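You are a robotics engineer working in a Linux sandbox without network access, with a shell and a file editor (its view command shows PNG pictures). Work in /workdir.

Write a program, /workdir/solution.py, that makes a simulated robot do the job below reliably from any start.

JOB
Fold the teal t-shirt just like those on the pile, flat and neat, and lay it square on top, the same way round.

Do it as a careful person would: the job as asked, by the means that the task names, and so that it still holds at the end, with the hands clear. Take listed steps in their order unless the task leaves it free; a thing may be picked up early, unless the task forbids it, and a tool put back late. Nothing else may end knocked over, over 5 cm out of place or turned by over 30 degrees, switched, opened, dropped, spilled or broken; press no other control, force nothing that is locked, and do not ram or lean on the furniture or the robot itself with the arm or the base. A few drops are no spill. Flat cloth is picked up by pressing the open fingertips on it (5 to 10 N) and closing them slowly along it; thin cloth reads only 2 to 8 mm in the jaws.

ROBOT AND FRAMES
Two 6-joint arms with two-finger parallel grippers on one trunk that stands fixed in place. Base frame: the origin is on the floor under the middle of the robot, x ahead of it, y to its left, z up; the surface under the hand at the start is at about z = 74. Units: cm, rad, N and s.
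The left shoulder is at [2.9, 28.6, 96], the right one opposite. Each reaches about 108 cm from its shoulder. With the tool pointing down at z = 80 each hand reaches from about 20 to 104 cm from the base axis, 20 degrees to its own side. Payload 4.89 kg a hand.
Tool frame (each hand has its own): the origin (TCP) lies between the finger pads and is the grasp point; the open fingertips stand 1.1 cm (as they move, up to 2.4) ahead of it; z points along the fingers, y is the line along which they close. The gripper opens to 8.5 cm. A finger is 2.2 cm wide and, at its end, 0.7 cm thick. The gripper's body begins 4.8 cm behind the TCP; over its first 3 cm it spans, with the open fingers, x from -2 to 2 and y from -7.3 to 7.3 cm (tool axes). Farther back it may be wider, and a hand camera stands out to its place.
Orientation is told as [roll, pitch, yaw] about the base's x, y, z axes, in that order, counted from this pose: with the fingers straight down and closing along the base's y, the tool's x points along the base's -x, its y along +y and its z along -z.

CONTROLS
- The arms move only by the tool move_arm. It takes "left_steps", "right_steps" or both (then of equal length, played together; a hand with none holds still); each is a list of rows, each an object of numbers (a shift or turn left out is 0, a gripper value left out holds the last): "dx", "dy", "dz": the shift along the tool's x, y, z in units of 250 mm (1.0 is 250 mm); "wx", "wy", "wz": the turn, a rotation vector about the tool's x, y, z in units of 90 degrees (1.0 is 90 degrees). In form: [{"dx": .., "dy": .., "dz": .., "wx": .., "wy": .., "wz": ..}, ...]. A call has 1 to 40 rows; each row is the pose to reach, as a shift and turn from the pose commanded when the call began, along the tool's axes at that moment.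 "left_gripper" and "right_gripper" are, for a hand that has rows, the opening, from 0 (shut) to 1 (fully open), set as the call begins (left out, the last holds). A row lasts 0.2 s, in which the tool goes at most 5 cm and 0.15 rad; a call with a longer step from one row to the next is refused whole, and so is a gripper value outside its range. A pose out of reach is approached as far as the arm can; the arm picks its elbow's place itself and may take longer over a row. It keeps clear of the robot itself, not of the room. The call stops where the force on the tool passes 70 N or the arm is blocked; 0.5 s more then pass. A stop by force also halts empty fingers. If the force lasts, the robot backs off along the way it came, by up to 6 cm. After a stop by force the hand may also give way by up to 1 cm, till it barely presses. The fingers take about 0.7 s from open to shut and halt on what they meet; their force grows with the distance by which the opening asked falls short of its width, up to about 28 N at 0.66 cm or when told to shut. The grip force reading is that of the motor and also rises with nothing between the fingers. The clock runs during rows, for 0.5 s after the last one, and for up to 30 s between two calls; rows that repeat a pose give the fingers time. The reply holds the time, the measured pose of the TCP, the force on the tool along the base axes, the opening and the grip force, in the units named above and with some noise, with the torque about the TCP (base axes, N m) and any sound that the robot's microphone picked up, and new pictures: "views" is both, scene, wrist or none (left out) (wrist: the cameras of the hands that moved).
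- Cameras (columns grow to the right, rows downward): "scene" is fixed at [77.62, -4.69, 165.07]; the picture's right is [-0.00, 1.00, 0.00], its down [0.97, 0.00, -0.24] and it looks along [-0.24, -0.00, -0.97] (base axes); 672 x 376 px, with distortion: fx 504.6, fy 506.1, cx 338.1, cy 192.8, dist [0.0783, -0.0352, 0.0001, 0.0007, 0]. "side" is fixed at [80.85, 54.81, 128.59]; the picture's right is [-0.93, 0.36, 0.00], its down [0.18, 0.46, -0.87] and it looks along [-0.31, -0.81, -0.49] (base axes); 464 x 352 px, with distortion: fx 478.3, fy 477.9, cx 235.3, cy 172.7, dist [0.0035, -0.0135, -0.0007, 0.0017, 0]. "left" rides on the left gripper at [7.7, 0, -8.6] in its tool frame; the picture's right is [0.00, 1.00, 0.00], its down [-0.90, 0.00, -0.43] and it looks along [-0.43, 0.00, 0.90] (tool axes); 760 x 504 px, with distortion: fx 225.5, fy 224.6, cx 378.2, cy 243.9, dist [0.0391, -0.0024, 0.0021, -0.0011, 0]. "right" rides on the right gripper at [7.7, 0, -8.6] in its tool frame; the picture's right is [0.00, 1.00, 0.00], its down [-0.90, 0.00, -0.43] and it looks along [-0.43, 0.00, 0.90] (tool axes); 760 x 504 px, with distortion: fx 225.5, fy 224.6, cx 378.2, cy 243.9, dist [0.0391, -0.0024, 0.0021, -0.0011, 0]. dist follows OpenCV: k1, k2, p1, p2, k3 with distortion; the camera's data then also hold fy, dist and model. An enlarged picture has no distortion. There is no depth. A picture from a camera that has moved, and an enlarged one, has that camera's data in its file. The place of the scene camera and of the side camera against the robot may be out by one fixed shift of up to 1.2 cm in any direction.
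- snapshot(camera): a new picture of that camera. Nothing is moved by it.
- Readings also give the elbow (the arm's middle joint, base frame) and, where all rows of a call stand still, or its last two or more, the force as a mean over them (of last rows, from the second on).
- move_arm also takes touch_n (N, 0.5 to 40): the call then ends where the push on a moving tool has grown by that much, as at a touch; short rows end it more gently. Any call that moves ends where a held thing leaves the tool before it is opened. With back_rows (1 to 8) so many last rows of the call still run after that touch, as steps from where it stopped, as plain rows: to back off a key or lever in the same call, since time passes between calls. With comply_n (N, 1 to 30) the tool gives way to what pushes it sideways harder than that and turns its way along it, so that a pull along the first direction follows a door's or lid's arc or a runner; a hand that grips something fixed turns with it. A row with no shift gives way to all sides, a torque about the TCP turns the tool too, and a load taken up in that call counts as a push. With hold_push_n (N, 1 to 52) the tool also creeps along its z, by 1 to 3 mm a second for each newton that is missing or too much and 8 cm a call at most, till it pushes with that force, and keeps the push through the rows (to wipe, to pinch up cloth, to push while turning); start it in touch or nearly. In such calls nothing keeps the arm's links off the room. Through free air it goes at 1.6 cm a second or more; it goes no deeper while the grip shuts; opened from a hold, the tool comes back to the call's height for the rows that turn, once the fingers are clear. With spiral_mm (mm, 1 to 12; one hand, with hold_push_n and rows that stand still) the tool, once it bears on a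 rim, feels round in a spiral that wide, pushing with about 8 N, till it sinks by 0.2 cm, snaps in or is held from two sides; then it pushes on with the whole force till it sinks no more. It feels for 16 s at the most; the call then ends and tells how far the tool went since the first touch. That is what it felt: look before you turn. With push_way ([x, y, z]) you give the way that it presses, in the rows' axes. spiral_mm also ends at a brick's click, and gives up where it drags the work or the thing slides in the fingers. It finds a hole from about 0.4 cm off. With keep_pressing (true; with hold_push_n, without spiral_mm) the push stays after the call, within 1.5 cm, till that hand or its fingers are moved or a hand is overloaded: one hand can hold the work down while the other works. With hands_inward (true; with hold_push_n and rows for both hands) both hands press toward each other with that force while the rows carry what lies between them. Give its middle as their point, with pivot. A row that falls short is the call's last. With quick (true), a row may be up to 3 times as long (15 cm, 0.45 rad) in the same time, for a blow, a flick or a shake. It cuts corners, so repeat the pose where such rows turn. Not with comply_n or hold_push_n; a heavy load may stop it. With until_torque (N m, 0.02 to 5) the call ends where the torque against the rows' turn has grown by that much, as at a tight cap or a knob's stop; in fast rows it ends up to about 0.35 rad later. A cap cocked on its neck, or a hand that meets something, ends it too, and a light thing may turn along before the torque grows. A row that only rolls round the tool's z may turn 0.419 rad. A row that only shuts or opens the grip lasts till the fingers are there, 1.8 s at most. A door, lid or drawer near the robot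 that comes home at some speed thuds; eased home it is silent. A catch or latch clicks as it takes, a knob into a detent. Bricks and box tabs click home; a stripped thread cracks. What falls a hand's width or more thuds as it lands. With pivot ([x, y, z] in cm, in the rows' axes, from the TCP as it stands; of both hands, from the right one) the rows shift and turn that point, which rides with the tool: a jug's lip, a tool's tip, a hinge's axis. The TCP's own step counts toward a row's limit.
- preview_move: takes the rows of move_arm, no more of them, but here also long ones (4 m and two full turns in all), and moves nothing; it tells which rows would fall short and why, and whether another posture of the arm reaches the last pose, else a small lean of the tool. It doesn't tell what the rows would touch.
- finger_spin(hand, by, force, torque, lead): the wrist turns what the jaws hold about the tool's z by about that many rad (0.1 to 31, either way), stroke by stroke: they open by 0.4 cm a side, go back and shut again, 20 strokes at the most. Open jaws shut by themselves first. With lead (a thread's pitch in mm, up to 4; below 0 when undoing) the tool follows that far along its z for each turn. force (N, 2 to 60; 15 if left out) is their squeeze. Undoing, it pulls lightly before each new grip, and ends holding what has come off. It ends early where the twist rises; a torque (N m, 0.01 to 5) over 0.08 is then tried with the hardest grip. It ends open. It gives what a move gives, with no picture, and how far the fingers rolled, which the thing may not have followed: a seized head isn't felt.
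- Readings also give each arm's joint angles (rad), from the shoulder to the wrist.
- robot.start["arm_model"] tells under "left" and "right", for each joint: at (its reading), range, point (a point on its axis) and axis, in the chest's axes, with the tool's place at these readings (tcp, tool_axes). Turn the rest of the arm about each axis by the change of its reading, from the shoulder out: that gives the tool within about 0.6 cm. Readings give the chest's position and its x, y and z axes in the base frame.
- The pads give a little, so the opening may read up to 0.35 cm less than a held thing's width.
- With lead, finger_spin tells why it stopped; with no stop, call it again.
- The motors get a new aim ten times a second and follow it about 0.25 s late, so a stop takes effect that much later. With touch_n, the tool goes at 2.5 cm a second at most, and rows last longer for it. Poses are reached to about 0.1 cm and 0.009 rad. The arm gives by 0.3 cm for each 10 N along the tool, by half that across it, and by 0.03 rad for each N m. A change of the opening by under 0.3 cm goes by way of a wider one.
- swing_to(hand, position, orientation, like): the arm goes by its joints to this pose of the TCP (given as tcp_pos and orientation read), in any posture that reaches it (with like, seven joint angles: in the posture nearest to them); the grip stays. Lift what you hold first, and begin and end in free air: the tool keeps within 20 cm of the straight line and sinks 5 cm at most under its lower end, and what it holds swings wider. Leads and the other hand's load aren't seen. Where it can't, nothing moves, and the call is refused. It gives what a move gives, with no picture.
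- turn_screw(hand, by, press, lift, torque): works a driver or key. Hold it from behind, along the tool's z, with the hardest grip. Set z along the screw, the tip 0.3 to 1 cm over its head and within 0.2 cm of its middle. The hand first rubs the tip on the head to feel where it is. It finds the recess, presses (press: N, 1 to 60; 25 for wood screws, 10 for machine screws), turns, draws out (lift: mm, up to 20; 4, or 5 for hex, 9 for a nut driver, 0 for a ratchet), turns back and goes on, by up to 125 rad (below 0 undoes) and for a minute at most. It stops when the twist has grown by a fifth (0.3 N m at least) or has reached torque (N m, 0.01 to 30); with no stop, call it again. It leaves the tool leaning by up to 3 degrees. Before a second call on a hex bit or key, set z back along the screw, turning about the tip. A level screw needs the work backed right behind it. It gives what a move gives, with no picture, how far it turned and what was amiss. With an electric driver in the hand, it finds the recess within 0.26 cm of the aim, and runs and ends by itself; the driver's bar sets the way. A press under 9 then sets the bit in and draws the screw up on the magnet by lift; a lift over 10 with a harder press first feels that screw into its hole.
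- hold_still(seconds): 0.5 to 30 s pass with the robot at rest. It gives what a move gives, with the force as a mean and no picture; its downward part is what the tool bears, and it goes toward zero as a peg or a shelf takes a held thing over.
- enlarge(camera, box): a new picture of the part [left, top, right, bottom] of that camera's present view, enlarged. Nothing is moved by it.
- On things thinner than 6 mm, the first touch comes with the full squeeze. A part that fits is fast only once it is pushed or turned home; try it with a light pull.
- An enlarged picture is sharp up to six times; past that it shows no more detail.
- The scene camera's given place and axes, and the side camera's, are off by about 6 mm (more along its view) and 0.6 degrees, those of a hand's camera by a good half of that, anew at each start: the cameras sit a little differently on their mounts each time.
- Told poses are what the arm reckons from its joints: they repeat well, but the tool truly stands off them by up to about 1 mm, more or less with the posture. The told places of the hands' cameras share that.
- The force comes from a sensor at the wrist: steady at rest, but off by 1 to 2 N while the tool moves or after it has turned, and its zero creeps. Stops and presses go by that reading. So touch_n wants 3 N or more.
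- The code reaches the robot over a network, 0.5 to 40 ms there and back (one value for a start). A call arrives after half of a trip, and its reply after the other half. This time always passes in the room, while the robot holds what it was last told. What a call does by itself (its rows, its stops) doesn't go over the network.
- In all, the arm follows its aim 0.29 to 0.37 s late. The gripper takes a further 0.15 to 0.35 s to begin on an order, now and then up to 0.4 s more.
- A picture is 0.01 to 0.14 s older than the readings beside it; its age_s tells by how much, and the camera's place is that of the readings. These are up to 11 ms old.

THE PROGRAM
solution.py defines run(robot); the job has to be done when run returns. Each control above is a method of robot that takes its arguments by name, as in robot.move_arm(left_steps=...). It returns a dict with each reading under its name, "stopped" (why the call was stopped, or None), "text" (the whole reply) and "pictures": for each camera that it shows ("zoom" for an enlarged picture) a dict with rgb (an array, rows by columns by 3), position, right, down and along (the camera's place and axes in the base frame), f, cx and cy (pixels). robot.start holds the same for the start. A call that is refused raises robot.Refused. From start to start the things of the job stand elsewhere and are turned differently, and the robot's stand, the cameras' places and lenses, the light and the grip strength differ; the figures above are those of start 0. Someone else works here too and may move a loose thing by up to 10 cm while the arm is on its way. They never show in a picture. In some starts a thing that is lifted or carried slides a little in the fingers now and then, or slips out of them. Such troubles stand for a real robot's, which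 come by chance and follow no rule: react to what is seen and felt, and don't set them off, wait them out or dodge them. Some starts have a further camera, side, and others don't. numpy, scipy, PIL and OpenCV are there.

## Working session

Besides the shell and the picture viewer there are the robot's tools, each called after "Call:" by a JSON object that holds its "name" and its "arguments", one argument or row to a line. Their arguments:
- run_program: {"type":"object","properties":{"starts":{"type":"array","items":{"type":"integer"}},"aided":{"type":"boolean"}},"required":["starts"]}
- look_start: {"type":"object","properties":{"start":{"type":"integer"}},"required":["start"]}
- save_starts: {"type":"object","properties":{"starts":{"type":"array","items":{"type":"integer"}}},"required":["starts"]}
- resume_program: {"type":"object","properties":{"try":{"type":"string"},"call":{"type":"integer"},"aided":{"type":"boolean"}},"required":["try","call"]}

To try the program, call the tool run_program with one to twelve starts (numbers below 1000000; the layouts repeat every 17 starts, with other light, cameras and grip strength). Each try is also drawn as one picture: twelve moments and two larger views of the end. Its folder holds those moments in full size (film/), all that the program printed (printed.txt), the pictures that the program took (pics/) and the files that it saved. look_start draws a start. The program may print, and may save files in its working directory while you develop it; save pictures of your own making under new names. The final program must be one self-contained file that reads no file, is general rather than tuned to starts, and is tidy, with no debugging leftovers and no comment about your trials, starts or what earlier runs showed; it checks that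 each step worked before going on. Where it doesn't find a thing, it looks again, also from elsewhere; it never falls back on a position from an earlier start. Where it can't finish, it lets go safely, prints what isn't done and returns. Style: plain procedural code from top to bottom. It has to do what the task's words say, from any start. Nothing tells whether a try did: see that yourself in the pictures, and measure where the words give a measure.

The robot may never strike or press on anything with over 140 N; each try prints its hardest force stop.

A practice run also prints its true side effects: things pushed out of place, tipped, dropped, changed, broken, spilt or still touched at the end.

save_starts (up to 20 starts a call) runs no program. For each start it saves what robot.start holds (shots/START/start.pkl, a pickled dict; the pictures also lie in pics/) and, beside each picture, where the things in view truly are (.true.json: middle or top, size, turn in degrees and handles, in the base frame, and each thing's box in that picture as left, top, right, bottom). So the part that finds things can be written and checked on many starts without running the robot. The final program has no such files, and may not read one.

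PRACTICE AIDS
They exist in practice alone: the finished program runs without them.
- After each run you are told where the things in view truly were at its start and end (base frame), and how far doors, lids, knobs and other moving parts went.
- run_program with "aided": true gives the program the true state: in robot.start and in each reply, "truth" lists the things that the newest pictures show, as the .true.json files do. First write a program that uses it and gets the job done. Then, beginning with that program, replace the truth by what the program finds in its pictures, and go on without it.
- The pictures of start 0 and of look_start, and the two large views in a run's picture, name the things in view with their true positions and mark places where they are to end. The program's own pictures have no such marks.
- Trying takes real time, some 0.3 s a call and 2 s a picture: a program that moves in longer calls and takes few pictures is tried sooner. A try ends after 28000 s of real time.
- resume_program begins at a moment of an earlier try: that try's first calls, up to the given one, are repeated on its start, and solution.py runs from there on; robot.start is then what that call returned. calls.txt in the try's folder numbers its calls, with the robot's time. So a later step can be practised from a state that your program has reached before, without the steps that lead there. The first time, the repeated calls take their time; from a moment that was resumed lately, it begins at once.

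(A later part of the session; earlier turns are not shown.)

```bash
cd /workdir && ls && cat prog.py
```

```text
dev.py
exp.py
fake.py
fake2.py
kin.py
last.py
old
pics
prog.py
runs
shots
solution.py
start0
story.py
tmp
vis.py
"""Spread the teal t-shirt face down, fold it like those on the pile and lay it on top.

Lengths are in cm. A frame on the table is (origin, across, up): "up" points from a
shirt's hem to its collar. Heights are those of the fingertips above the table.
"""
import cv2
import numpy as np
from scipy import ndimage
from scipy.optimize import least_squares
from scipy.spatial.transform import Rotation

TABLE = 74.0
FINGERTIP = 2.4
FULL_OPENING = 8.5
BODY_WIDTH = 31.6
ROUNDING = 1.7
RIGHT_REACH = 108.5
SLANT = 0.6
BITE = 2.4
QUARTER = np.pi / 2
DOWN = np.diag([-1.0, 1.0, -1.0])
SIDE = {'left': 1, 'right': -1}
OTHER = {'left': 'right', 'right': 'left'}
ARM_BASE = {'left': np.array([6.0, 42.0]), 'right': np.array([6.0, -42.0])}

PIXELS_PER_CM = 4
MAP_CORNER = np.array([15.0, -50.0])
MAP_SHAPE = (90 * PIXELS_PER_CM, 120 * PIXELS_PER_CM)
MAP_XY = MAP_CORNER + np.moveaxis(np.indices(MAP_SHAPE), 0, -1) / PIXELS_PER_CM

readings = {}
aim = {}
pile = {}
V = {}  #DEV


def log(*a):  #DEV
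    with open('log.txt', 'a') as f:  #DEV
        print(*[np.round(x, 2).tolist() if isinstance(x, (np.ndarray, float)) else x for x in a], file=f)  #DEV


# ---------------------------------------------------------------- geometry

def unit(vector):
    return vector / max(np.linalg.norm(vector), 1e-9)


def left_of(vector):
    return np.stack([-vector[..., 1], vector[..., 0]], -1)


def jaw_yaw(direction, near=0.0):
    """The yaw nearest to `near` at which the jaws close along `direction`."""
    yaw = np.arctan2(direction[1], direction[0]) - QUARTER
    return near + (yaw - near + QUARTER) % np.pi - QUARTER


def to_table(frame, across, up):
    return frame[0] + across * frame[1] + up * frame[2]


def to_frame(frame, points):
    return (points - frame[0]) @ frame[1], (points - frame[0]) @ frame[2]


def tool_axes(yaw=0.0, lean=(0, 0)):
    """Fingers down, turned by yaw, then leant by a vector (rad) toward where they point."""
    tilt = Rotation.from_rotvec([lean[1], -lean[0], 0])
    return (tilt * Rotation.from_euler('z', yaw)).as_matrix() @ DOWN


def tip_at(xy, height, yaw=0.0, lean=(0, 0)):
    axes = tool_axes(yaw, lean)
    return np.array([xy[0], xy[1], TABLE + height]) - FINGERTIP * axes[:, 2], axes


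def tip_xy(hand):
    position, axes = aim[hand]
    return (position + FINGERTIP * axes[:, 2])[:2]


def hand_yaw(hand):
    closing = aim[hand][1][:, 1]
    return np.arctan2(-closing[0], closing[1])


# ---------------------------------------------------------------- moving

def measured_pose(hand):
    turn = Rotation.from_euler('xyz', readings[hand + '_orientation']).as_matrix()
    return np.array(readings[hand + '_tcp_pos'], float), turn @ DOWN


def sample_ways(ways, step):
    """Cut the hands' way points into equally many poses, each short enough for a row."""
    poses = {hand: [aim[hand]] for hand in ways}
    for i in range(max(len(way) for way in ways.values())):
        legs = {}
        for hand, way in ways.items():
            position, axes = poses[hand][-1]
            goal, goal_axes = way[min(i, len(way) - 1)]
            legs[hand] = position, axes, goal - position, Rotation.from_matrix(axes.T @ goal_axes).as_rotvec()
        count = int(max(max(np.linalg.norm(leg[2]) / step, np.linalg.norm(leg[3]) / 0.14) for leg in legs.values())) + 1
        for hand, (position, axes, shift, turn) in legs.items():
            for part in np.arange(1, count + 1) / count:
                poses[hand].append((position + shift * part, axes @ Rotation.from_rotvec(turn * part).as_matrix()))
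    return {hand: way[1:] for hand, way in poses.items()}


def rows_for(hand, poses):
    origin, origin_axes = aim[hand]
    rows = []
    last_turn = np.zeros(3)
    for position, axes in poses:
        turn = Rotation.from_matrix(origin_axes.T @ axes).as_rotvec()
        if np.linalg.norm(turn - last_turn) > 3:
            turn *= 1 - 2 * np.pi / np.linalg.norm(turn)
        last_turn = turn
        values = np.r_[origin_axes.T @ (position - origin) / 25, turn / QUARTER]
        rows.append(dict(zip(('dx', 'dy', 'dz', 'wx', 'wy', 'wz'), values.tolist())))
    return rows


def move(robot, ways, opening=None, step=4.6, **options):
    """Take the hands through their way points together; True if nothing stopped them."""
    poses = sample_ways(ways, step)
    for first in range(0, len(next(iter(poses.values()))), 40):
        arguments = dict(options)
        for hand in ways:
            arguments[hand + '_steps'] = rows_for(hand, poses[hand][first:first + 40])
            if opening is not None:
                arguments[hand + '_gripper'] = opening / FULL_OPENING
        readings.update(robot.move_arm(**arguments))
        log('t=%.1f' % readings['clock'], (readings['stopped'] or '')[:70], *[l[:200] for l in readings['text'].split('\n') if 'reach' in l or 'short' in l or 'sound' in l], *[(h[0], readings[h + '_tcp_pos'], readings[h + '_contact_force'], readings[h + '_opening'], readings[h + '_finger_force']) for h in ways])  #DEV
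        for hand in ways:
            aim[hand] = poses[hand][first:first + 40][-1]
            if readings['stopped'] or np.linalg.norm(measured_pose(hand)[0] - aim[hand][0]) > 1.5:
                aim[hand] = measured_pose(hand)
        if readings['stopped']:
            return False
    return True


def holds(hand):
    return 0.07 < readings[hand + '_opening'] < 2.5 and readings[hand + '_finger_force'] > 1.5


def shifted(hand, by):
    return aim[hand][0] + by, aim[hand][1]


def let_go(robot, hands, opening=3.5):
    move(robot, {hand: [aim[hand]] for hand in hands}, opening)


def go_above(robot, goals, **options):
    """Take empty hands to poses in free air, first drawing the fingers back off the cloth."""
    ways = {}
    for hand, goal in goals.items():
        rise = max(0.0, TABLE + 14 - aim[hand][0][2])
        back = -min(rise, 3) * aim[hand][1][:, 2]
        ways[hand] = [shifted(hand, back), shifted(hand, [back[0], back[1], rise]), goal] if rise else [goal]
    return move(robot, ways, 3.5, **options)


def pinch(robot, grips, opening=3.5, height=-0.2, inward=(0, 0)):
    """Press the open fingertips on the cloth and close them. grips: hand -> (place, yaw).

    With `inward`, the finger on that side stands still, so the rest of the cloth stays put.
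    """
    def pressing(hand, level):
        place, yaw = grips[hand]
        outward = place - ARM_BASE[hand]
        sideways = np.array([np.cos(yaw), np.sin(yaw)])
        lean = np.clip((np.linalg.norm(outward) - 86) / 25, 0, 0.6)
        return tip_at(place, level + 0.8 * lean, yaw, lean * np.sign(sideways @ outward) * sideways)

    log('PINCH', *[(h, np.round(g[0], 1).tolist(), round(float(g[1]), 2)) for h, g in grips.items()])  #DEV
    levels = dict.fromkeys(grips, height)
    ways = {hand: [pressing(hand, level) for level in (9, 2, height + 1, height + 0.4, height)] for hand in grips}
    if not move(robot, ways, opening):
        return False
    for _ in range(3):
        light = [hand for hand in grips if readings[hand + '_contact_force'][2] < 3]
        for hand in light:
            levels[hand] -= 0.2
        if light:
            move(robot, {hand: [pressing(hand, levels[hand])] for hand in light})
    move(robot, {hand: [shifted(hand, np.r_[inward, 0] * opening / 2)] for hand in grips}, 0, step=1)
    if all(holds(hand) for hand in grips):
        return True
    let_go(robot, grips)
    return False


def carry(robot, ways, step=4.6):
    """Move hands that hold the cloth; True if they all arrive with it."""
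    return move(robot, ways, 0, step) and all(holds(hand) for hand in ways)


# ---------------------------------------------------------------- seeing

def project(picture, points):
    offset = points - np.array(picture['position'])
    depth = np.maximum(offset @ np.array(picture['along']), 1e-3)
    x = offset @ np.array(picture['right']) / depth
    y = offset @ np.array(picture['down']) / depth
    k1, k2, p1, p2, k3 = picture['dist']
    r2 = np.minimum(x * x + y * y, 5)
    radial = 1 + k1 * r2 + k2 * r2 ** 2 + k3 * r2 ** 3
    column = (x * radial + 2 * p1 * x * y + p2 * (r2 + 2 * x * x)) * picture['f'] + picture['cx']
    row = (y * radial + p1 * (r2 + 2 * y * y) + 2 * p2 * x * y) * picture['fy'] + picture['cy']
    return np.clip(column, -9, 9999).astype(np.float32), np.clip(row, -9, 9999).astype(np.float32)


def teal_map(pictures, height):
    """Where the hand cameras see teal, on a level map at this height above the table."""
    total = np.zeros(MAP_SHAPE)
    count = np.zeros(MAP_SHAPE)
    for picture in pictures:
        column, row = project(picture, np.dstack([MAP_XY, np.full(MAP_SHAPE, TABLE + height)]))
        rgb = cv2.remap(np.ascontiguousarray(picture['rgb']), column, row, cv2.INTER_LINEAR).astype(float)
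        rows, columns = picture['rgb'].shape[:2]
        above_fingers = row < picture['cy'] + 34 + 0.6 * np.maximum(0, abs(column - picture['cx']) - 95)
        seen = (column > 1) & (column < columns - 2) & (row > 1) & (row < rows - 2) & above_fingers
        total += seen * (rgb[..., 1] - rgb[..., 0]) / (rgb[..., 1] + rgb[..., 0] + 12)
        count += seen
    return ndimage.binary_opening(total / np.maximum(count, 1) > 0.13, np.ones((3, 3))).astype(np.uint8)


def patches(teal):
    """The shirt-sized teal patches, largest first, each with its outline running anticlockwise."""
    found = []
    for contour in cv2.findContours(teal, cv2.RETR_EXTERNAL, cv2.CHAIN_APPROX_NONE)[0]:
        area = cv2.contourArea(contour) / PIXELS_PER_CM ** 2
        if area < 120:
            continue
        inside = cv2.drawContours(np.zeros_like(teal), [contour], -1, 1, -1)
        hull = cv2.drawContours(np.zeros_like(teal), [cv2.convexHull(contour)], -1, 1, -1)
        outline = ndimage.gaussian_filter1d(MAP_CORNER + contour[:, 0, ::-1] / PIXELS_PER_CM, 1, axis=0, mode='wrap')
        if cv2.contourArea(outline.astype(np.float32), True) < 0:
            outline = outline[::-1]
        way = np.r_[0, np.cumsum(np.linalg.norm(np.diff(outline, axis=0), axis=1))]
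        outline = np.stack([np.interp(np.arange(0, way[-1], 0.5), way, column) for column in outline.T], 1)
        depth = ndimage.distance_transform_edt(inside) - ndimage.distance_transform_edt(1 - inside) + 0.5 - inside
        found.append({'area': area, 'outline': outline, 'depth': depth / PIXELS_PER_CM,
                      'middle': MAP_XY[hull > 0].mean(0), 'holes': MAP_XY[inside > teal],
                      'print': MAP_XY[ndimage.binary_opening(hull > teal, iterations=5)]})
    return sorted(found, key=lambda patch: -patch['area'])


def depth_at(patch, points):
    """How far inside the patch's outline the points lie."""
    return ndimage.map_coordinates(patch['depth'], np.moveaxis((points - MAP_CORNER) * PIXELS_PER_CM, -1, 0),
                                   order=1, mode='nearest')


def area_of(points):
    return len(points) / PIXELS_PER_CM ** 2


def as_folded(patch):
    """Centre, collar direction and size of a patch that looks like a folded shirt, print up."""
    corners = cv2.boxPoints(cv2.minAreaRect(patch['outline'].astype(np.float32))).astype(float)
    across, up = sorted((corners[1] - corners[0], corners[2] - corners[1]), key=np.linalg.norm)
    width, length = np.linalg.norm(across), np.linalg.norm(up)
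    hull_area = cv2.contourArea(cv2.convexHull(patch['outline'].astype(np.float32)))
    if not (14 < width < 26 and 19 < length < 31 and hull_area > 0.88 * width * length and area_of(patch['print']) > 45):
        return None
    centre = corners.mean(0)
    flowers = patch['print'].mean(0)
    up = unit(up * np.sign(up @ (centre - flowers)))
    return {'frame': (centre, left_of(up), up), 'width': width, 'length': length, 'flowers': flowers}


def find_pile(pictures, height):
    folded = [as_folded(patch) for patch in patches(teal_map(pictures, height))]
    return next((found for found in folded if found), None)


def find_shirt(pictures, height=0.3):
    """The largest teal patch that is not the pile."""
    seen = find_pile(pictures, pile['height'])
    if seen and np.linalg.norm(seen['flowers'] - pile['flowers']) > 3:
        pile['frame'] = pile['frame'][0] + seen['flowers'] - pile['flowers'], *pile['frame'][1:]
        pile['flowers'] = seen['flowers']
        log('PILE MOVED', pile['frame'][0])  #DEV
    teal = teal_map(pictures, height)
    across, up = to_frame(pile['frame'], MAP_XY)
    teal[(abs(across) < pile['width'] / 2 + 1.5) & (abs(up) < pile['length'] / 2 + 1.5)] = 0
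    return next(iter(patches(teal)), None)


def take_pictures(robot, goals):
    readings['pictures'] = {}
    go_above(robot, goals, views='wrist')
    log('LOOK', readings['clock'], [[t.get(k) for k in ('centre', 'own_corners', 'neck', 'top_z', 'corners')] for t in readings.get('truth') or [] if t['name'] == 'teal t-shirt'], [(t['centre'], t['yaw']) for t in readings.get('truth') or [] if 'folded' in t['name']])  #DEV
    return [readings['pictures'][hand] for hand in goals if hand in readings['pictures']]


def overview(robot, hands=SIDE, lean=0.0):
    return take_pictures(robot, {hand: tip_at((52, 15 * SIDE[hand]), 40, 0, (lean, 0)) for hand in hands})


def find_hem(patch):
    """The frame at the middle of a straight edge with two sides, a body's width apart, square to it."""
    starts = patch['outline'][:, None]
    ends = np.roll(starts, -40, 0)
    along = (ends - starts) / np.maximum(np.linalg.norm(ends - starts, axis=-1, keepdims=True), 1e-3)
    frames = (starts + ends) / 2, along, left_of(along)
    edge = depth_at(patch, to_table(frames, np.linspace(-11, 11, 9)[:, None], 0))
    left, right = (depth_at(patch, to_table(frames, side * BODY_WIDTH / 2, np.linspace(4, 12, 5)[:, None]))
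                   for side in (1, -1))
    facing_the_robot = 1 - along[:, 0, 1]
    misfit = 2 * abs(edge).mean(1) + (abs(left + right) / 2 + abs(left - right) / 4).mean(1) + 0.3 * facing_the_robot
    middle, across, up = (part[np.argmin(misfit), 0] for part in frames)
    log('hem', float(misfit.min()), middle, up, patch['area'])  #DEV
    return (middle, across * np.sign(across[1]), up) if misfit.min() < 1.7 and patch['area'] > 800 else None


def side_reach(patch, frame, levels):
    """How far the outline reaches to the frame's two sides at these levels."""
    across, up = to_frame(frame, patch['outline'])
    bands = [np.r_[0, across[abs(up - level) < 1]] for level in levels]
    return np.array([band.max() for band in bands]), np.array([-band.min() for band in bands])


def as_flat(patch, hem):
    """The frame, at the middle of the hem, of a shirt that lies spread out with its collar nearest."""
    across, up = to_frame(hem, patch['outline'])
    length = up.max()
    collar = across[up > length - 1.5]
    axis = unit(to_table(hem, (collar.max() + collar.min()) / 2, length) - hem[0])
    frame = hem[0], -left_of(axis), axis
< truncated lines 352-489 >
...ht).items()}, touch_n=3)
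    if not all(holds(hand) for hand in SIDE):
        return None
    return (tip_xy('left')[1] - tip_xy('right')[1]) / 2 - 0.5, yaws


def lay_toward_robot(robot):
    """Stretch the shirt between the hands and lay it down, so that what hung lowest lies farthest."""
    hold = lift_and_stretch(robot, np.zeros(2), 58, 38)
    return hold is not None and carry_level(robot, *hold, [(66, 32), (54, 20), (35, 2)])


def lay_away(robot):  #DEV
    hold = lift_and_stretch(robot, np.zeros(2), 42, 38)  #DEV
    return hold is not None and carry_level(robot, *hold, [(31, 31), (43, 19), (61, 6)])  #DEV


def take_tip(robot, hand, shirt, tip):
    place, inward = tip_grip(shirt, tip, V.get('tip_in', 1.5))
    slant = jaw_yaw(place - tip_xy(OTHER[hand]))
    return pinch(robot, {hand: (place, jaw_yaw(inward, slant - 0.3 * SIDE[hand]))}, V.get('tip_op', 4.0))


def open_out(robot, hand):
    """From one hand's hold, work toward holding both sleeves, which lays the hem bare.

    Hung by a sleeve, the shirt's lowest tip is the opposite corner; stretched between these
    two, the other sleeve hangs lowest. After a slip, a hand that still holds keeps its hold.
    """
    for attempt in range(2):
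        if not drag_out(robot, hand):
            return
        free = OTHER[hand]
        shirt = find_shirt(take_pictures(robot, {free: tip_at((46, 14 * SIDE[free]), 32)}))
        if shirt is None:
            return
        tip = farthest(shirt, tip_xy(hand))
        log('tail', float(np.linalg.norm(tip - tip_xy(hand))))  #DEV
        if not take_tip(robot, free, shirt, tip):
            return
        if attempt or np.linalg.norm(tip - tip_xy(hand)) > 41:
            break
        let_go(robot, [hand])
        hand = free
    if not lay_toward_robot(robot):
        return
    let_go(robot, [free])
    shirt = find_shirt(take_pictures(robot, {free: tip_at((52, 6 * SIDE[free]), 40)}))
    if shirt is not None and find_hem(shirt) is None:
        tip = shirt['outline'][np.argmax(shirt['outline'] @ [1, V.get('tip_bias', 0.35) * SIDE[free]])]
        if take_tip(robot, free, shirt, tip) and not (lay_away if V.get('away') else lay_toward_robot)(robot):
            return
    let_go(robot, SIDE)


def lay_by_hem(robot, shirt, hem):
    """Hang the shirt by the corners of its hem and lay it down flat, collar nearest."""
    inward = hem[2]
    slant = np.arctan2(-hem[1][0], hem[1][1])
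    across, up = to_frame(hem, shirt['outline'])
    grips = {}
    for hand, side in SIDE.items():
        out = min((side * across)[abs(up) < 2].max() - 1.8, BODY_WIDTH / 2 - 1.5)
        edge = up[abs(side * across - out) < 0.6].min()
        grips[hand] = to_table(hem, side * out, edge + 1.0), slant - side * QUARTER
    if not pinch(robot, grips):
        return
    if V.get('back') and inward[0] < 0:
        hold = lift_and_stretch(robot, inward, 58, 44)
        if hold is None or not carry_level(robot, *hold, [(60, 41), (50, 31), (37, 17), (37, 17), (52, 36), (48, 44), (36, 44)], 4):
            return
    else:
        hold = lift_and_stretch(robot, inward, 40, 44)
    if hold and carry_level(robot, *hold, V.get('lay', [(29, 41), (39, 31), (66, 4, -0.5), (70, 0.8, -0.5)]), 4):
        let_go(robot, SIDE)


def spread(robot):
    """Work until the shirt lies flat and face down; returns its patch and frame, or None."""
    hem_tries = 0
    for _ in range(V.get('rounds', 14)):
        if readings['clock'] > V.get('limit', 1e9): return None  #DEV
        holding = [hand for hand in SIDE if holds(hand)]
        if holding:
            let_go(robot, holding[1:]) if holding[1:] else None
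            open_out(robot, holding[0])
            hem_tries = 0
            continue
        shirt = find_shirt(overview(robot))
        if shirt is None or shirt['outline'][:, 0].max() > 76:
            shirt = find_shirt(overview(robot, lean=0.3))
        if shirt is None:
            continue
        hem = find_hem(shirt)
        frame = hem and as_flat(shirt, hem)
        if frame and area_of(shirt['holes']) < 15:
            return shirt, frame
        if frame:
            # Face up: start again from the sleeve on the other side.
            pinch(robot, {'left': (outermost(shirt, frame, -1, 0.25, 26, 35), jaw_yaw(frame[1]))}, 4)
        elif hem and hem_tries < 2:
            hem_tries += 1
            lay_by_hem(robot, shirt, hem)
        else:
            grip_an_end(robot, shirt)
    return None


# ---------------------------------------------------------------- folding

def look_flat(robot):
    shirt = find_shirt(overview(robot))
    hem = shirt and find_hem(shirt)
    frame = hem and as_flat(shirt, hem)
    return frame and (shirt, frame)


def smooth_sleeves(robot, shirt, frame):
    """Draw curled sleeves out sideways; returns the new patch and frame, or None."""
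    for _ in range(V.get('pulls', 2)):
        ends = {hand: outermost(shirt, frame, side, V.get('pull_slope', 0.0), 26.5, 33) for hand, side in SIDE.items()}
        reach = {hand: abs(to_frame(frame, end)[0]) for hand, end in ends.items()}
        log('sleeves', reach)  #DEV
        if min(reach.values()) > V.get('sleeve_ok', 20.5):
            break
        yaw = jaw_yaw(frame[1])
        if not pinch(robot, {hand: (end + 0.3 * SIDE[hand] * frame[1], yaw) for hand, end in ends.items()}, 3):
            break
        lifted = {hand: to_table(frame, side * reach[hand], 31) for hand, side in SIDE.items()}
        carry(robot, {hand: [tip_at(tip_xy(hand), 2.5, yaw), tip_at(lifted[hand], 2.5, yaw)] for hand in SIDE})
        move(robot, {hand: [tip_at(to_table(frame, side * 26, 31), 1.0, yaw)] for hand, side in SIDE.items()}, touch_n=3)
        let_go(robot, SIDE)
        flat = look_flat(robot)
        robot.enlarge(camera='left', box=[120, 0, 560, 290])  #DEV
        if not flat:
            return None
        shirt, frame = flat
    return shirt, frame


def fold_over(robot, grips, crease, inward, opening, lean):
    """Pinch the cloth and turn it over the crease in an arc. grips: hand -> (place, yaw, height at the end)."""
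    if not pinch(robot, {hand: grip[:2] for hand, grip in grips.items()}, opening, inward=inward):
        return False
    ways = {}
    for hand, (place, yaw, end_height) in grips.items():
        start = place + inward * opening / 2
        radius = (crease - start) @ inward
        ways[hand] = [tip_at(start + inward * radius * ((1 - np.cos(np.pi * part)) / 2 + part),
                             V.get('rise', 0.8) * radius * np.sin(np.pi * part) + end_height * np.sqrt(part), yaw, -inward * lean * part)
                      for part in np.arange(1, 9) / 8]
    arrived = carry(robot, ways, 3)
    let_go(robot, grips, 3)
    return arrived


def fold_side(robot, shirt, frame, hand):
    """Fold one side and its sleeve onto the back; returns the new patch and frame, or None."""
    side = SIDE[hand]
    crease = pile['width'] / 2 + V.get('crease', 0.3)
    yaw = jaw_yaw(frame[1])
    grips = {hand: (outermost(shirt, frame, side, 0.25, 26, 35), yaw, 1.8),
             OTHER[hand]: (outermost(shirt, frame, side, -0.5, 1.5, 4), yaw, 1.0)}
    staying = shirt['outline'][side * to_frame(frame, shirt['outline'])[0] < 6]
    fold_over(robot, grips, to_table(frame, side * crease, 0), -side * frame[1], V.get('side_op', 3.0), V.get('side_lean', 0.5))
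    shirt = find_shirt(overview(robot), 0.6)
    if shirt is None:
        return None
    frame = follow(frame, staying, shirt)
    reach = side_reach(shirt, frame, np.arange(2, 38, 2))[side < 0]
    log('side', reach)  #DEV
    return (shirt, frame) if abs(reach - crease).max() < V.get('tol', 2.0) else None


def fold_hem_up(robot, shirt, frame):
    """Fold the strip in two, hem onto the shoulders; returns the packet's frame, width and length, or None."""
    across, up = to_frame(frame, shirt['outline'])
    crease = to_table(frame, 0, up.max() - pile['length'] - V.get('longer', 0.4))
    left, right = side_reach(shirt, frame, [2.5])
    half = max((left[0] + right[0]) / 2 - 2, 6.5)
    grips = {}
    for hand, side in SIDE.items():
        out = (left[0] - right[0]) / 2 + side * half
        edge = np.min(up[abs(across - out) < 1], initial=2.0)
        grips[hand] = to_table(frame, out, edge + 0.9), jaw_yaw(frame[2], -side * QUARTER), 2.4
    fold_over(robot, grips, crease, frame[2], V.get('cross_op', 3.5), V.get('cross_lean', 0.5))
    packet = find_shirt(overview(robot), 1.2)
    if packet is None:
        return None
    across, up = to_frame(frame, packet['outline'])
    left, right = side_reach(packet, frame, np.linspace(up.min() + 3, up.max() - 6, 6))
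    length = np.ptp(up)
    log('packet', length, left, right, float(np.ptp(across)))  #DEV
    if abs(length - pile['length']) > V.get('tol', 2.0) or abs(np.ptp(across) - pile['width']) > V.get('tol', 2.0) + 0.3:
        return None
    middle = (left - right)[0] / 2
    edge = np.median(up[(abs(across - middle) < 7) & (up < up.min() + 4)])
    return (to_table(frame, middle, edge), frame[1], frame[2]), (left + right)[0], up.max() - edge


# ---------------------------------------------------------------- laying it on the pile

def slide_pile(robot, by):
    """Push the pile along its length, with the left hand's open fingers against its lowest shirt."""
    frame = pile['frame']
    way = np.sign(by)
    start = -way * (pile['length'] / 2 + 1)

    def pushing(up, height):
        return tip_at(to_table(frame, 0, up), height, jaw_yaw(frame[1]), (0.3 if way > 0 else 0.05) * frame[2])

    go_above(robot, {'left': pushing(start - 3 * way, 9)})
    move(robot, {'left': [pushing(start - 3 * way, 0.8)]}, FULL_OPENING)
    move(robot, {'left': [pushing(start + by, 0.8), pushing(start + by - 2 * way, 0.8)]}, step=1.5)
    pile['frame'] = to_table(frame, 0, by), frame[1], frame[2]
    pile['flowers'] = pile['flowers'] + by * frame[2]


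def out_of_reach():
    """How far the pile must come, along its length, for the right hand to get over its far corner."""
    corner = to_table(pile['frame'], 2.5 - pile['width'] / 2, pile['length'] / 2 - 1.5) - ARM_BASE['right']
    return max(0.0, corner @ pile['frame'][2] - np.sqrt(RIGHT_REACH ** 2 - (corner @ pile['frame'][1]) ** 2))


def scoop(robot, frame, half):
    """Slide one finger of each hand under a corner of the packet's folded edge and close on it."""
    def lower_fingers(way):
        ways = {}
        for hand, side in SIDE.items():
            inward = np.cos(SLANT) * frame[2] - side * np.sin(SLANT) * frame[1]
            ways[hand] = []
            for short, height, half_opening in way:
                position, axes = tip_at(to_table(frame, side * half, BITE) - short * inward, height,
                                        jaw_yaw(inward, QUARTER), 0.75 * inward)
                ways[hand].append((position + axes[:, 1] * np.sign(axes[2, 1]) * (half_opening + 0.7), axes))
        return ways

    move(robot, lower_fingers([(6.5, 9, 2.2)]), 4.4)
    move(robot, lower_fingers([(6, 0.3, 2.2), (4.5, 0, 2.2), (0, 0, 2.2)]), step=2)
    move(robot, lower_fingers([(0, 0, half_opening) for half_opening in (2.2, 2.2, 1.5, 0.8, 0.6, 0.6)]), 0)
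    return all(holds(hand) for hand in SIDE)


def packet_ways(middle, forward, half, way):
    """Both hands on the corners of the packet's folded edge. way: (ahead of middle, height, lean) for each point."""
    ways = {}
    for hand, side in SIDE.items():
        ways[hand] = []
        for ahead, height, lean in way:
            axes = tool_axes(jaw_yaw(forward, QUARTER), lean * forward) @ Rotation.from_euler('y', side * SLANT).as_matrix()
            tip = np.r_[middle + ahead * forward + side * half * left_of(forward), TABLE + height]
            ways[hand].append((tip - FINGERTIP * axes[:, 2], axes))
    return ways


def lay_on_pile(robot, frame, width, length):
    """Hang the packet by its folded edge and lay it on the pile, which turns its front up."""
    half = width / 2 - V.get('corner_in', 2.5)
    if not scoop(robot, frame, half):
        return False
    half += V.get('taut', -0.2)
    top = pile['height']
    hanging = length - BITE
    clear = top + hanging + 3.5
    if not carry(robot, packet_ways(frame[0], -frame[2], half, [(-4, 6, -0.7), (-9, 14, -0.4), (-14, clear, 0)]), 3):
        return False
    centre, _, forward = pile['frame']
    far, near = length / 2 + V.get('over', -1.0), length / 2 - hanging
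    if not carry(robot, packet_ways(centre, forward, half, [(far - 10, clear, 0.8), (far, clear - 2, 1.2)]), 3.5):
        return False
    if V.get('film'): robot.snapshot(camera='scene')  #DEV
    way = [(far, top + hanging - 1.5, 1.2), (far - 4, top + hanging - 6, 1.15), (near + 2.5, top + 3.5, 0.9), (near, top + 1.4, 0.8)]
    arrived = carry(robot, packet_ways(centre, forward, half, way), 2.5)
    if V.get('film'): robot.snapshot(camera='scene')  #DEV
    let_go(robot, SIDE, 2.5)
    move(robot, packet_ways(centre, forward, half + 2, [(near - 5, top + 1.8, 0.7), (near - 5, top + 10, 0.3)]))
    go_above(robot, {'right': parked('right')})
    return arrived


def check_pile(robot):
    pictures = take_pictures(robot, {'left': tip_at(pile['frame'][0] + [3, 0], 34)})
    found = find_pile(pictures, pile['height'] + 1)
    robot.enlarge(camera='left', box=[250, 60, 510, 290])  #DEV
    if found is None:
        return False
    log('END', found['width'], found['length'], np.array(to_frame(pile['frame'], found['frame'][0])), np.array(to_frame(pile['frame'], found['flowers'])))  #DEV
    return True


def finish(robot, shirt, frame):
    flat = smooth_sleeves(robot, shirt, frame)
    if flat is None:
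        return 'sleeves'
    shirt, frame = flat
    for hand in SIDE:
        folded = fold_side(robot, shirt, frame, hand)
        if folded is None:
            return 'side'
        shirt, frame = folded
    robot.enlarge(camera='left', box=[170, 0, 470, 290])  #DEV
    packet = fold_hem_up(robot, shirt, frame)
    if packet is None:
        return 'cross'
    robot.enlarge(camera='left', box=[200, 0, 460, 200])  #DEV
    measure_pile(robot)
    drawn_in = out_of_reach() + V.get('force_slide', 0)
    if drawn_in:
        slide_pile(robot, -drawn_in - 1)
        measure_pile(robot)
    go_above(robot, {hand: tip_at(packet[0][0] + [8, 16 * side], 22, QUARTER + side * SLANT) for hand, side in SIDE.items()})
    if not lay_on_pile(robot, *packet):
        return 'carry'
    neat = check_pile(robot)
    if drawn_in:
        slide_pile(robot, drawn_in + 1)
        neat = check_pile(robot)
    return 'done' if neat else 'not neat'


def run(robot):
    readings.update(robot.start)
    for hand in SIDE:
        aim[hand] = measured_pose(hand)
    variant(robot)  #DEV
    if not survey(robot):
        print('no pile')
        return
    flat = spread(robot)
    if flat is None:
        print('not flat')
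        return
    robot.enlarge(camera='left', box=[120, 0, 560, 290])  #DEV
    print(finish(robot, *flat), readings['clock'])
```

```bash
cd /workdir && cat dev.py exp.py && cat tmp/variants.json && cat tmp/z.py
```

```text
def variant(robot):
    import json
    L = [53.31,53.79,62.7,53.92,67.02,49.31,57.32,49.78,62.07,56.0,60.56,63.45,59.98,59.37,58.88,67.13,67.71]
    k = int(np.argmin(np.abs(np.array(L) - robot.start['left_tcp_pos'][0])))
    vs = json.load(open('/workdir/tmp/variants.json'))
    V.update(vs['all']); V.update(vs.get(str(k), {}))
    log('variant', k, V)


def setpile(c=(68.2, 44.6), yaw=-87):
    u = np.array([np.cos(np.radians(yaw + 90)), np.sin(np.radians(yaw + 90))]); c = np.array(c)
    pile.update(frame=(c, left_of(u), u), width=18.9, length=22.9, height=4.2, flowers=c - 4.4 * u)


def see(robot):
    shirt = find_shirt(overview(robot)); hem = find_hem(shirt)
    frame = hem and as_flat(shirt, hem)
    if not frame and hem: frame = hem[0], -left_of(hem[2]), hem[2]
    return shirt, frame


def untuck2(robot, shirt, frame, H=7, sweep=6, inset=1.0, op=3.5, first=1.0, push=0):
    across, up = to_frame(frame, shirt['outline'])
    spots = {}
    for hand, side in SIDE.items():
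        band = abs(up - V.get('level', 31)) < 1
        spots[hand] = side * ((side * across)[band].max() - inset), V.get('level', 31)
    if not pinch(robot, {h: (to_table(frame, *s), jaw_yaw(frame[1])) for h, s in spots.items()}, op): return
    way = [(first, H), (first + 0.4 * sweep, 0.45 * H), (first + sweep, 1.3)] + ([(first + sweep, 0.5), (first + sweep - push, 0.5)] if push else [])
    carry(robot, {h: [tip_at(to_table(frame, s[0] - SIDE[h] * i, s[1]), z, jaw_yaw(frame[1])) for i, z in way] for h, s in spots.items()}, 2.5)
    if V.get('film'): robot.snapshot(camera='scene')
    let_go(robot, SIDE)


def exp1(robot):
    shirt, frame = see(robot)
    untuck2(robot, shirt, frame, **V.get('u', {}))
    shirt, frame = see(robot)
    robot.enlarge(camera='left', box=[120, 0, 560, 290])


def exp2(robot):
    shirt = find_shirt(overview(robot)); hem = find_hem(shirt)
    across, up = to_frame(hem, shirt['outline'])
    grips = {}
    for hand, side in SIDE.items():
        out = min((side * across)[abs(up) < 2].max() - 1.8, BODY_WIDTH / 2 - 1.5)
        edge = up[abs(side * across - out) < 0.6].min()
        grips[hand] = to_table(hem, side * out, edge + 1.0), -side * QUARTER
    pinch(robot, grips)
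    half = np.linalg.norm(grips['left'][0] - grips['right'][0]) / 2
    yaws = {h: g[1] for h, g in grips.items()}
    for way in V['ways']:
        carry_level(robot, half, yaws, way, 4.5)
        if way is not V['ways'][-1]: robot.snapshot(camera='scene')
    let_go(robot, SIDE)
    see(robot)
    robot.enlarge(camera='left', box=[120, 0, 560, 290])


def exp3(robot):
    shirt, frame = see(robot)
    a, lv = V['at']
    yaws = {h: jaw_yaw(frame[2], -s * QUARTER) if V.get('along', 1) else jaw_yaw(frame[1]) for h, s in SIDE.items()}
    pinch(robot, {h: (to_table(frame, s * a, lv), yaws[h]) for h, s in SIDE.items()}, V.get('op', 3.5))
    for way in V['ways']:
        carry(robot, {h: [tip_at(to_table(frame, s * p[0], lv + p[1]), p[2], yaws[h]) for p in way] for h, s in SIDE.items()}, 2.5)
        if way is not V['ways'][-1]: robot.snapshot(camera='scene')
    let_go(robot, SIDE)
    see(robot)
    robot.enlarge(camera='left', box=[120, 0, 560, 290])


def lay_by_shoulders(robot, shirt):
    x, y = shirt['outline'].T
    collar = y[x > x.max() - 2.5]
    middle = (collar.max() + collar.min()) / 2
    grips = {}
    for hand, side in SIDE.items():
        out = side * (y - middle)
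        i = np.argmax(np.where((out > 8) & (out < V.get('sh_a', 17)), x + 0.9 * out, -np.inf))
        log('shoulder', out[i], x.max() - x[i])
        grips[hand] = shirt['outline'][i] - [0.8, 0.8 * side], -side * QUARTER
    if not pinch(robot, grips, V.get('sh_op', 3.5)):
        return
    hold = lift_and_stretch(robot, np.array([-1.0, 0]), 66, 41)
    robot.snapshot(camera='scene')
    if not hold: return
    half, yaws = hold
    for way in V['sh_ways']:
        if not carry(robot, {h: [hold_level(half - p[3], yaws, *p[:3])[h] for p in way] for h in SIDE}, 4): return
        if way is not V['sh_ways'][-1]: robot.snapshot(camera='scene')
    let_go(robot, SIDE)


def exp4(robot):
    exp2(robot)
    exp5(robot)


def exp5(robot):
    lay_by_shoulders(robot, find_shirt(overview(robot)))
    see(robot)
    robot.enlarge(camera='left', box=[120, 0, 560, 290])


def pull_sleeves(robot, shirt, frame):
    across, up = to_frame(frame, shirt['outline'])
    spots = {}
    for hand, side in SIDE.items():
        i = np.argmax(np.where((up > 27) & (up < 33), side * across + 0.15 * up, -np.inf))
        spots[hand] = across[i] - side * 0.6, up[i]
    yaw = jaw_yaw(frame[1])
    if not pinch(robot, {h: (to_table(frame, *s), yaw) for h, s in spots.items()}, 3.0): return
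    carry(robot, {h: [tip_at(to_table(frame, *s), 2.5, yaw), tip_at(to_table(frame, s[0] + SIDE[h] * 0.5, 31), 2.5, yaw)] for h, s in spots.items()})
    move(robot, {h: [tip_at(to_table(frame, SIDE[h] * 26, 31), 1.2, yaw)] for h in SIDE}, touch_n=3)
    let_go(robot, SIDE)


def exp6(robot):
    pull_sleeves(robot, *see(robot))
    see(robot)
    robot.enlarge(camera='left', box=[120, 0, 560, 290])


def exp7(robot):
    pile.update(width=18.4, length=22.2)
    print(finish(robot, *see(robot)))


_run = run


def run(robot):
    readings.update(robot.start)
    for hand in SIDE:
        aim[hand] = measured_pose(hand)
    variant(robot)
    if not V.get('exp'): return _run(robot)
    setpile(*V.get('pile', ()))
    globals()[V['exp']](robot)
{"all":{"tol":6}}
import cv2,glob,sys; sys.path.insert(0,'/workdir')
from vis import *
d=glob.glob(f'runs/{sys.argv[1]}*')[0]+'/'
fs=sorted(f for k in ('zoom','scene') for f in glob.glob(d+f'pics/*{k}.png'))
first=min(f[len(d)+5:][:3] for f in glob.glob(d+'pics/*'))
ims=[cv2.imread(f)[:,:,::-1].copy() for f in fs if f[len(d)+5:][:3]!=first]
sheet(ims,min(3,len(ims)),'tmp/a.png',h=400)
```

```bash
cd /workdir && sed -n 345,495p prog.py; echo '{"all":{"exp":"exp7","tol":6,"pulls":0,"film":1}}' > tmp/variants.json; cat prog.py dev.py exp.py > solution.py
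```

```text
    near = MAP_XY[(patch['depth'] > 0) & (np.linalg.norm(MAP_XY - tip, axis=-1) < 4)]
    inward = unit(near.mean(0) - tip)
    return tip + inset * inward, inward


def outermost(patch, frame, side, slope, low, high):
    """The place 1 cm inside the outline, between two levels, that lies farthest out to this side."""
    points = MAP_XY[patch['depth'] > 1]
    across, up = to_frame(frame, points)
    return points[np.argmax(np.where((up > low) & (up < high), side * across + slope * up, -np.inf))]


def farthest(patch, point):
    return patch['outline'][np.argmax(np.linalg.norm(patch['outline'] - point, axis=1))]


def follow(frame, points, patch):
    """Shift and turn a frame so that these outline points, which ride on it, fit the new outline."""
    across, up = (values[:, None] for values in to_frame(frame, points))

    def moved(change):
        turn = Rotation.from_euler('z', change[2] / 20).as_matrix()[:2, :2]
        return frame[0] + change[:2], turn @ frame[1], turn @ frame[2]

    fit = least_squares(lambda change: depth_at(patch, to_table(moved(change - 10), across, up)),
                        np.full(3, 10.0), loss='soft_l1', f_scale=0.3, diff_step=0.01)
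    log('follow', fit.x - 10, float(abs(fit.fun).mean()))  #DEV
    return moved(fit.x - 10)


# ---------------------------------------------------------------- finding the pile

def survey(robot):
    """Find the pile, looking farther out if need be, and measure it from close above."""
    for lean in (0.3, 0.0, 0.5):
        pictures = overview(robot, lean=lean)
        for height in (4.0, 8.0):
            pile.update(find_pile(pictures, height) or {}, height=height)
            if 'frame' in pile and measure_pile(robot):
                return True
    return False


def measure_pile(robot):
    """Two pictures from above: the print's shift between them gives the pile's height."""
    centre = pile['frame'][0]
    pictures = [picture for offset in (7, -7)
                for picture in take_pictures(robot, {'left': tip_at(centre + [3, offset], 31)})]
    views = [find_pile([picture], pile['height']) for picture in pictures]
    if len(views) < 2 or not all(views):
        return False
    cameras = np.array([picture['position'] for picture in pictures])
    baseline = cameras[0, :2] - cameras[1, :2]
    mismatch = (views[0]['flowers'] - views[1]['flowers']) @ unit(baseline) / np.linalg.norm(baseline)
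    pile['height'] -= (cameras[0, 2] - TABLE - pile['height']) * mismatch / (1 - mismatch)
    found = find_pile(pictures, pile['height'] - ROUNDING)
    pile.update(found or {}, flowers=np.mean([view['flowers'] for view in views], 0))
    log('PILE', pile['frame'][0], float(np.degrees(np.arctan2(*pile['frame'][2][::-1])) - 90), pile['width'], pile['length'], pile['height'], np.array(to_frame(pile['frame'], pile['flowers'])))  #DEV
    return found is not None


def lane():
    """The y along which a spread shirt stays clear of the pile."""
    corners = [to_table(pile['frame'], a * pile['width'] / 2, b * pile['length'] / 2) for a in (1, -1) for b in (1, -1)]
    return float(np.clip(min(corner[1] for corner in corners) - 21, -6, 0))


# ---------------------------------------------------------------- spreading the shirt

def grip_an_end(robot, shirt):
    """The left hand takes the tip that sticks out farthest, seen from straight above if the shirt is a heap."""
    if shirt['area'] < 600:
        above = tip_at(shirt['middle'] + [7, -1], 28, 0, (0.2, -0.05))
        shirt = find_shirt(take_pictures(robot, {'left': above, 'right': parked('right')})[:1], 0.5)
        if shirt is None:
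            return
    from_middle = np.linalg.norm(shirt['outline'] - shirt['middle'], axis=1)
    from_arm = np.linalg.norm(shirt['outline'] - ARM_BASE['left'], axis=1)
    tip = shirt['outline'][np.argmax(from_middle + 0.3 * from_arm - 99 * (from_arm > 102))]
    place, inward = tip_grip(shirt, tip, V.get('first_in', 2.3))
    log('end', tip - shirt['middle'], inward)  #DEV
    yaw = jaw_yaw(left_of(inward), -0.4)
    if V.get('first_yaw') is not None: yaw = V['first_yaw']; place = place + [0, 0.8]  #DEV
    pinch(robot, {'left': (place, yaw)}, V.get('first_op', 5.2))


def parked(hand):
    return tip_at((45, 36 * SIDE[hand]), 28)


def drag_out(robot, hand):
    """Let the shirt hang from one hand, then draw it out across the table."""
    side = SIDE[hand]
    if np.linalg.norm(aim[OTHER[hand]][0] - parked(OTHER[hand])[0]) > 1:
        go_above(robot, {OTHER[hand]: parked(OTHER[hand])})
    yaw = np.clip(hand_yaw(hand) + V.get('turn', 1.74) * side, -1.8, 1.8)
    return carry(robot, {hand: [shifted(hand, [0, 0, max(0.0, TABLE + 17 - aim[hand][0][2])]),
                                tip_at((44, -14 * side), 48, yaw), tip_at((39, -20 * side), 44, yaw),
                                tip_at((39, -8 * side), 35, yaw), tip_at((39, 24 * side), 3.5, yaw)]})


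def hold_level(half, yaws, x, height, lean=0.0):
    """Both hands side by side across the lane."""
    return {hand: tip_at((x, lane() + side * half), height, yaws[hand], (lean, 0)) for hand, side in SIDE.items()}


def carry_level(robot, half, yaws, way, step=4.6):
    return carry(robot, {hand: [hold_level(half, yaws, *point)[hand] for point in way] for hand in SIDE}, step)


def lift_and_stretch(robot, toward, x, height):
    """Lift what both hands hold to hang across the lane and pull it taut.

    Returns half the distance between the hands and their yaws, or None if a hold is lost.
    """
    left, right = tip_xy('left'), tip_xy('right')
    middle = (left + right) / 2
    half = np.linalg.norm(left - right) / 2 - 1
    slant = np.arctan2(right[0] - left[0], left[1] - right[1])
    yaws = {hand: hand_yaw(hand) - slant for hand in SIDE}
    goal = np.array([x, lane()])
    way = [(middle + 8 * toward, 0.4 * height, slant), ((middle + 8 * toward + goal) / 2, 0.85 * height, 0.6 * slant),
           (goal, height, 0.2 * slant), (goal, height, 0.0)]
    ways = {hand: [tip_at(centre + side * half * np.array([-np.sin(turn), np.cos(turn)]), level, yaws[hand] + turn)
                   for centre, level, turn in way] for hand, side in SIDE.items()}
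    if not carry(robot, ways):
        return None
    move(robot, {hand: [pose] for hand, pose in hold_level(min(half + 9, 28), yaws, x, height).items()}, touch_n=3)
    if not all(holds(hand) for hand in SIDE):
        return None
    return (tip_xy('left')[1] - tip_xy('right')[1]) / 2 - 0.5, yaws


def lay_toward_robot(robot):
    """Stretch the shirt between the hands and lay it down, so that what hung lowest lies farthest."""
    hold = lift_and_stretch(robot, np.zeros(2), 58, 38)
    return hold is not None and carry_level(robot, *hold, [(66, 32), (54, 20), (35, 2)])


def lay_away(robot):  #DEV
    hold = lift_and_stretch(robot, np.zeros(2), 42, 38)  #DEV
    return hold is not None and carry_level(robot, *hold, [(31, 31), (43, 19), (61, 6)])  #DEV


def take_tip(robot, hand, shirt, tip):
    place, inward = tip_grip(shirt, tip, V.get('tip_in', 1.5))
    slant = jaw_yaw(place - tip_xy(OTHER[hand]))
    return pinch(robot, {hand: (place, jaw_yaw(inward, slant - 0.3 * SIDE[hand]))}, V.get('tip_op', 4.0))


def open_out(robot, hand):
```

Call:
{"name": "resume_program", "arguments": {
  "try": "018_start5",
  "call": 30,
  "aided": true
}}

```text
start 5: the program ran to its end; ended at 160 s after 34 calls; force stops 0; side effects: none; picture: runs/019_start5/film.png
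truly, at the start (base frame, cm): teal t-shirt middle [69.3, 5.8, 76.2], its own corners (two of the hem, then the upper outer ends) [[74.4, 6.5, 74.5], [72.6, 5.6, 74.2], [65.5, 11.5, 74.1], [77.7, -2.0, 74.1]], the middle of its top edge [64.5, 1.4, 74.2], 23% lying open; folded teal t-shirt middle [68.2, 44.6, 77.1], turned -87.0 degrees; folded teal t-shirt middle [69.3, 45.2, 75.0], turned -89.0 degrees
truly, at the end (base frame, cm): teal t-shirt middle [65.8, 45.0, 79.2], its own corners (two of the hem, then the upper outer ends) [[73.5, 52.4, 78.4], [72.4, 37.3, 79.3], [66.1, 41.4, 78.7], [71.0, 43.7, 79.2]], the middle of its top edge [78.7, 46.4, 78.3], 34% lying open; folded teal t-shirt middle [68.2, 44.6, 77.1], turned -87.0 degrees; folded teal t-shirt middle [69.3, 45.2, 75.0], turned -89.0 degrees; shirt basket middle [69.6, -44.5, 77.0], turned -92.0 degrees
done
```

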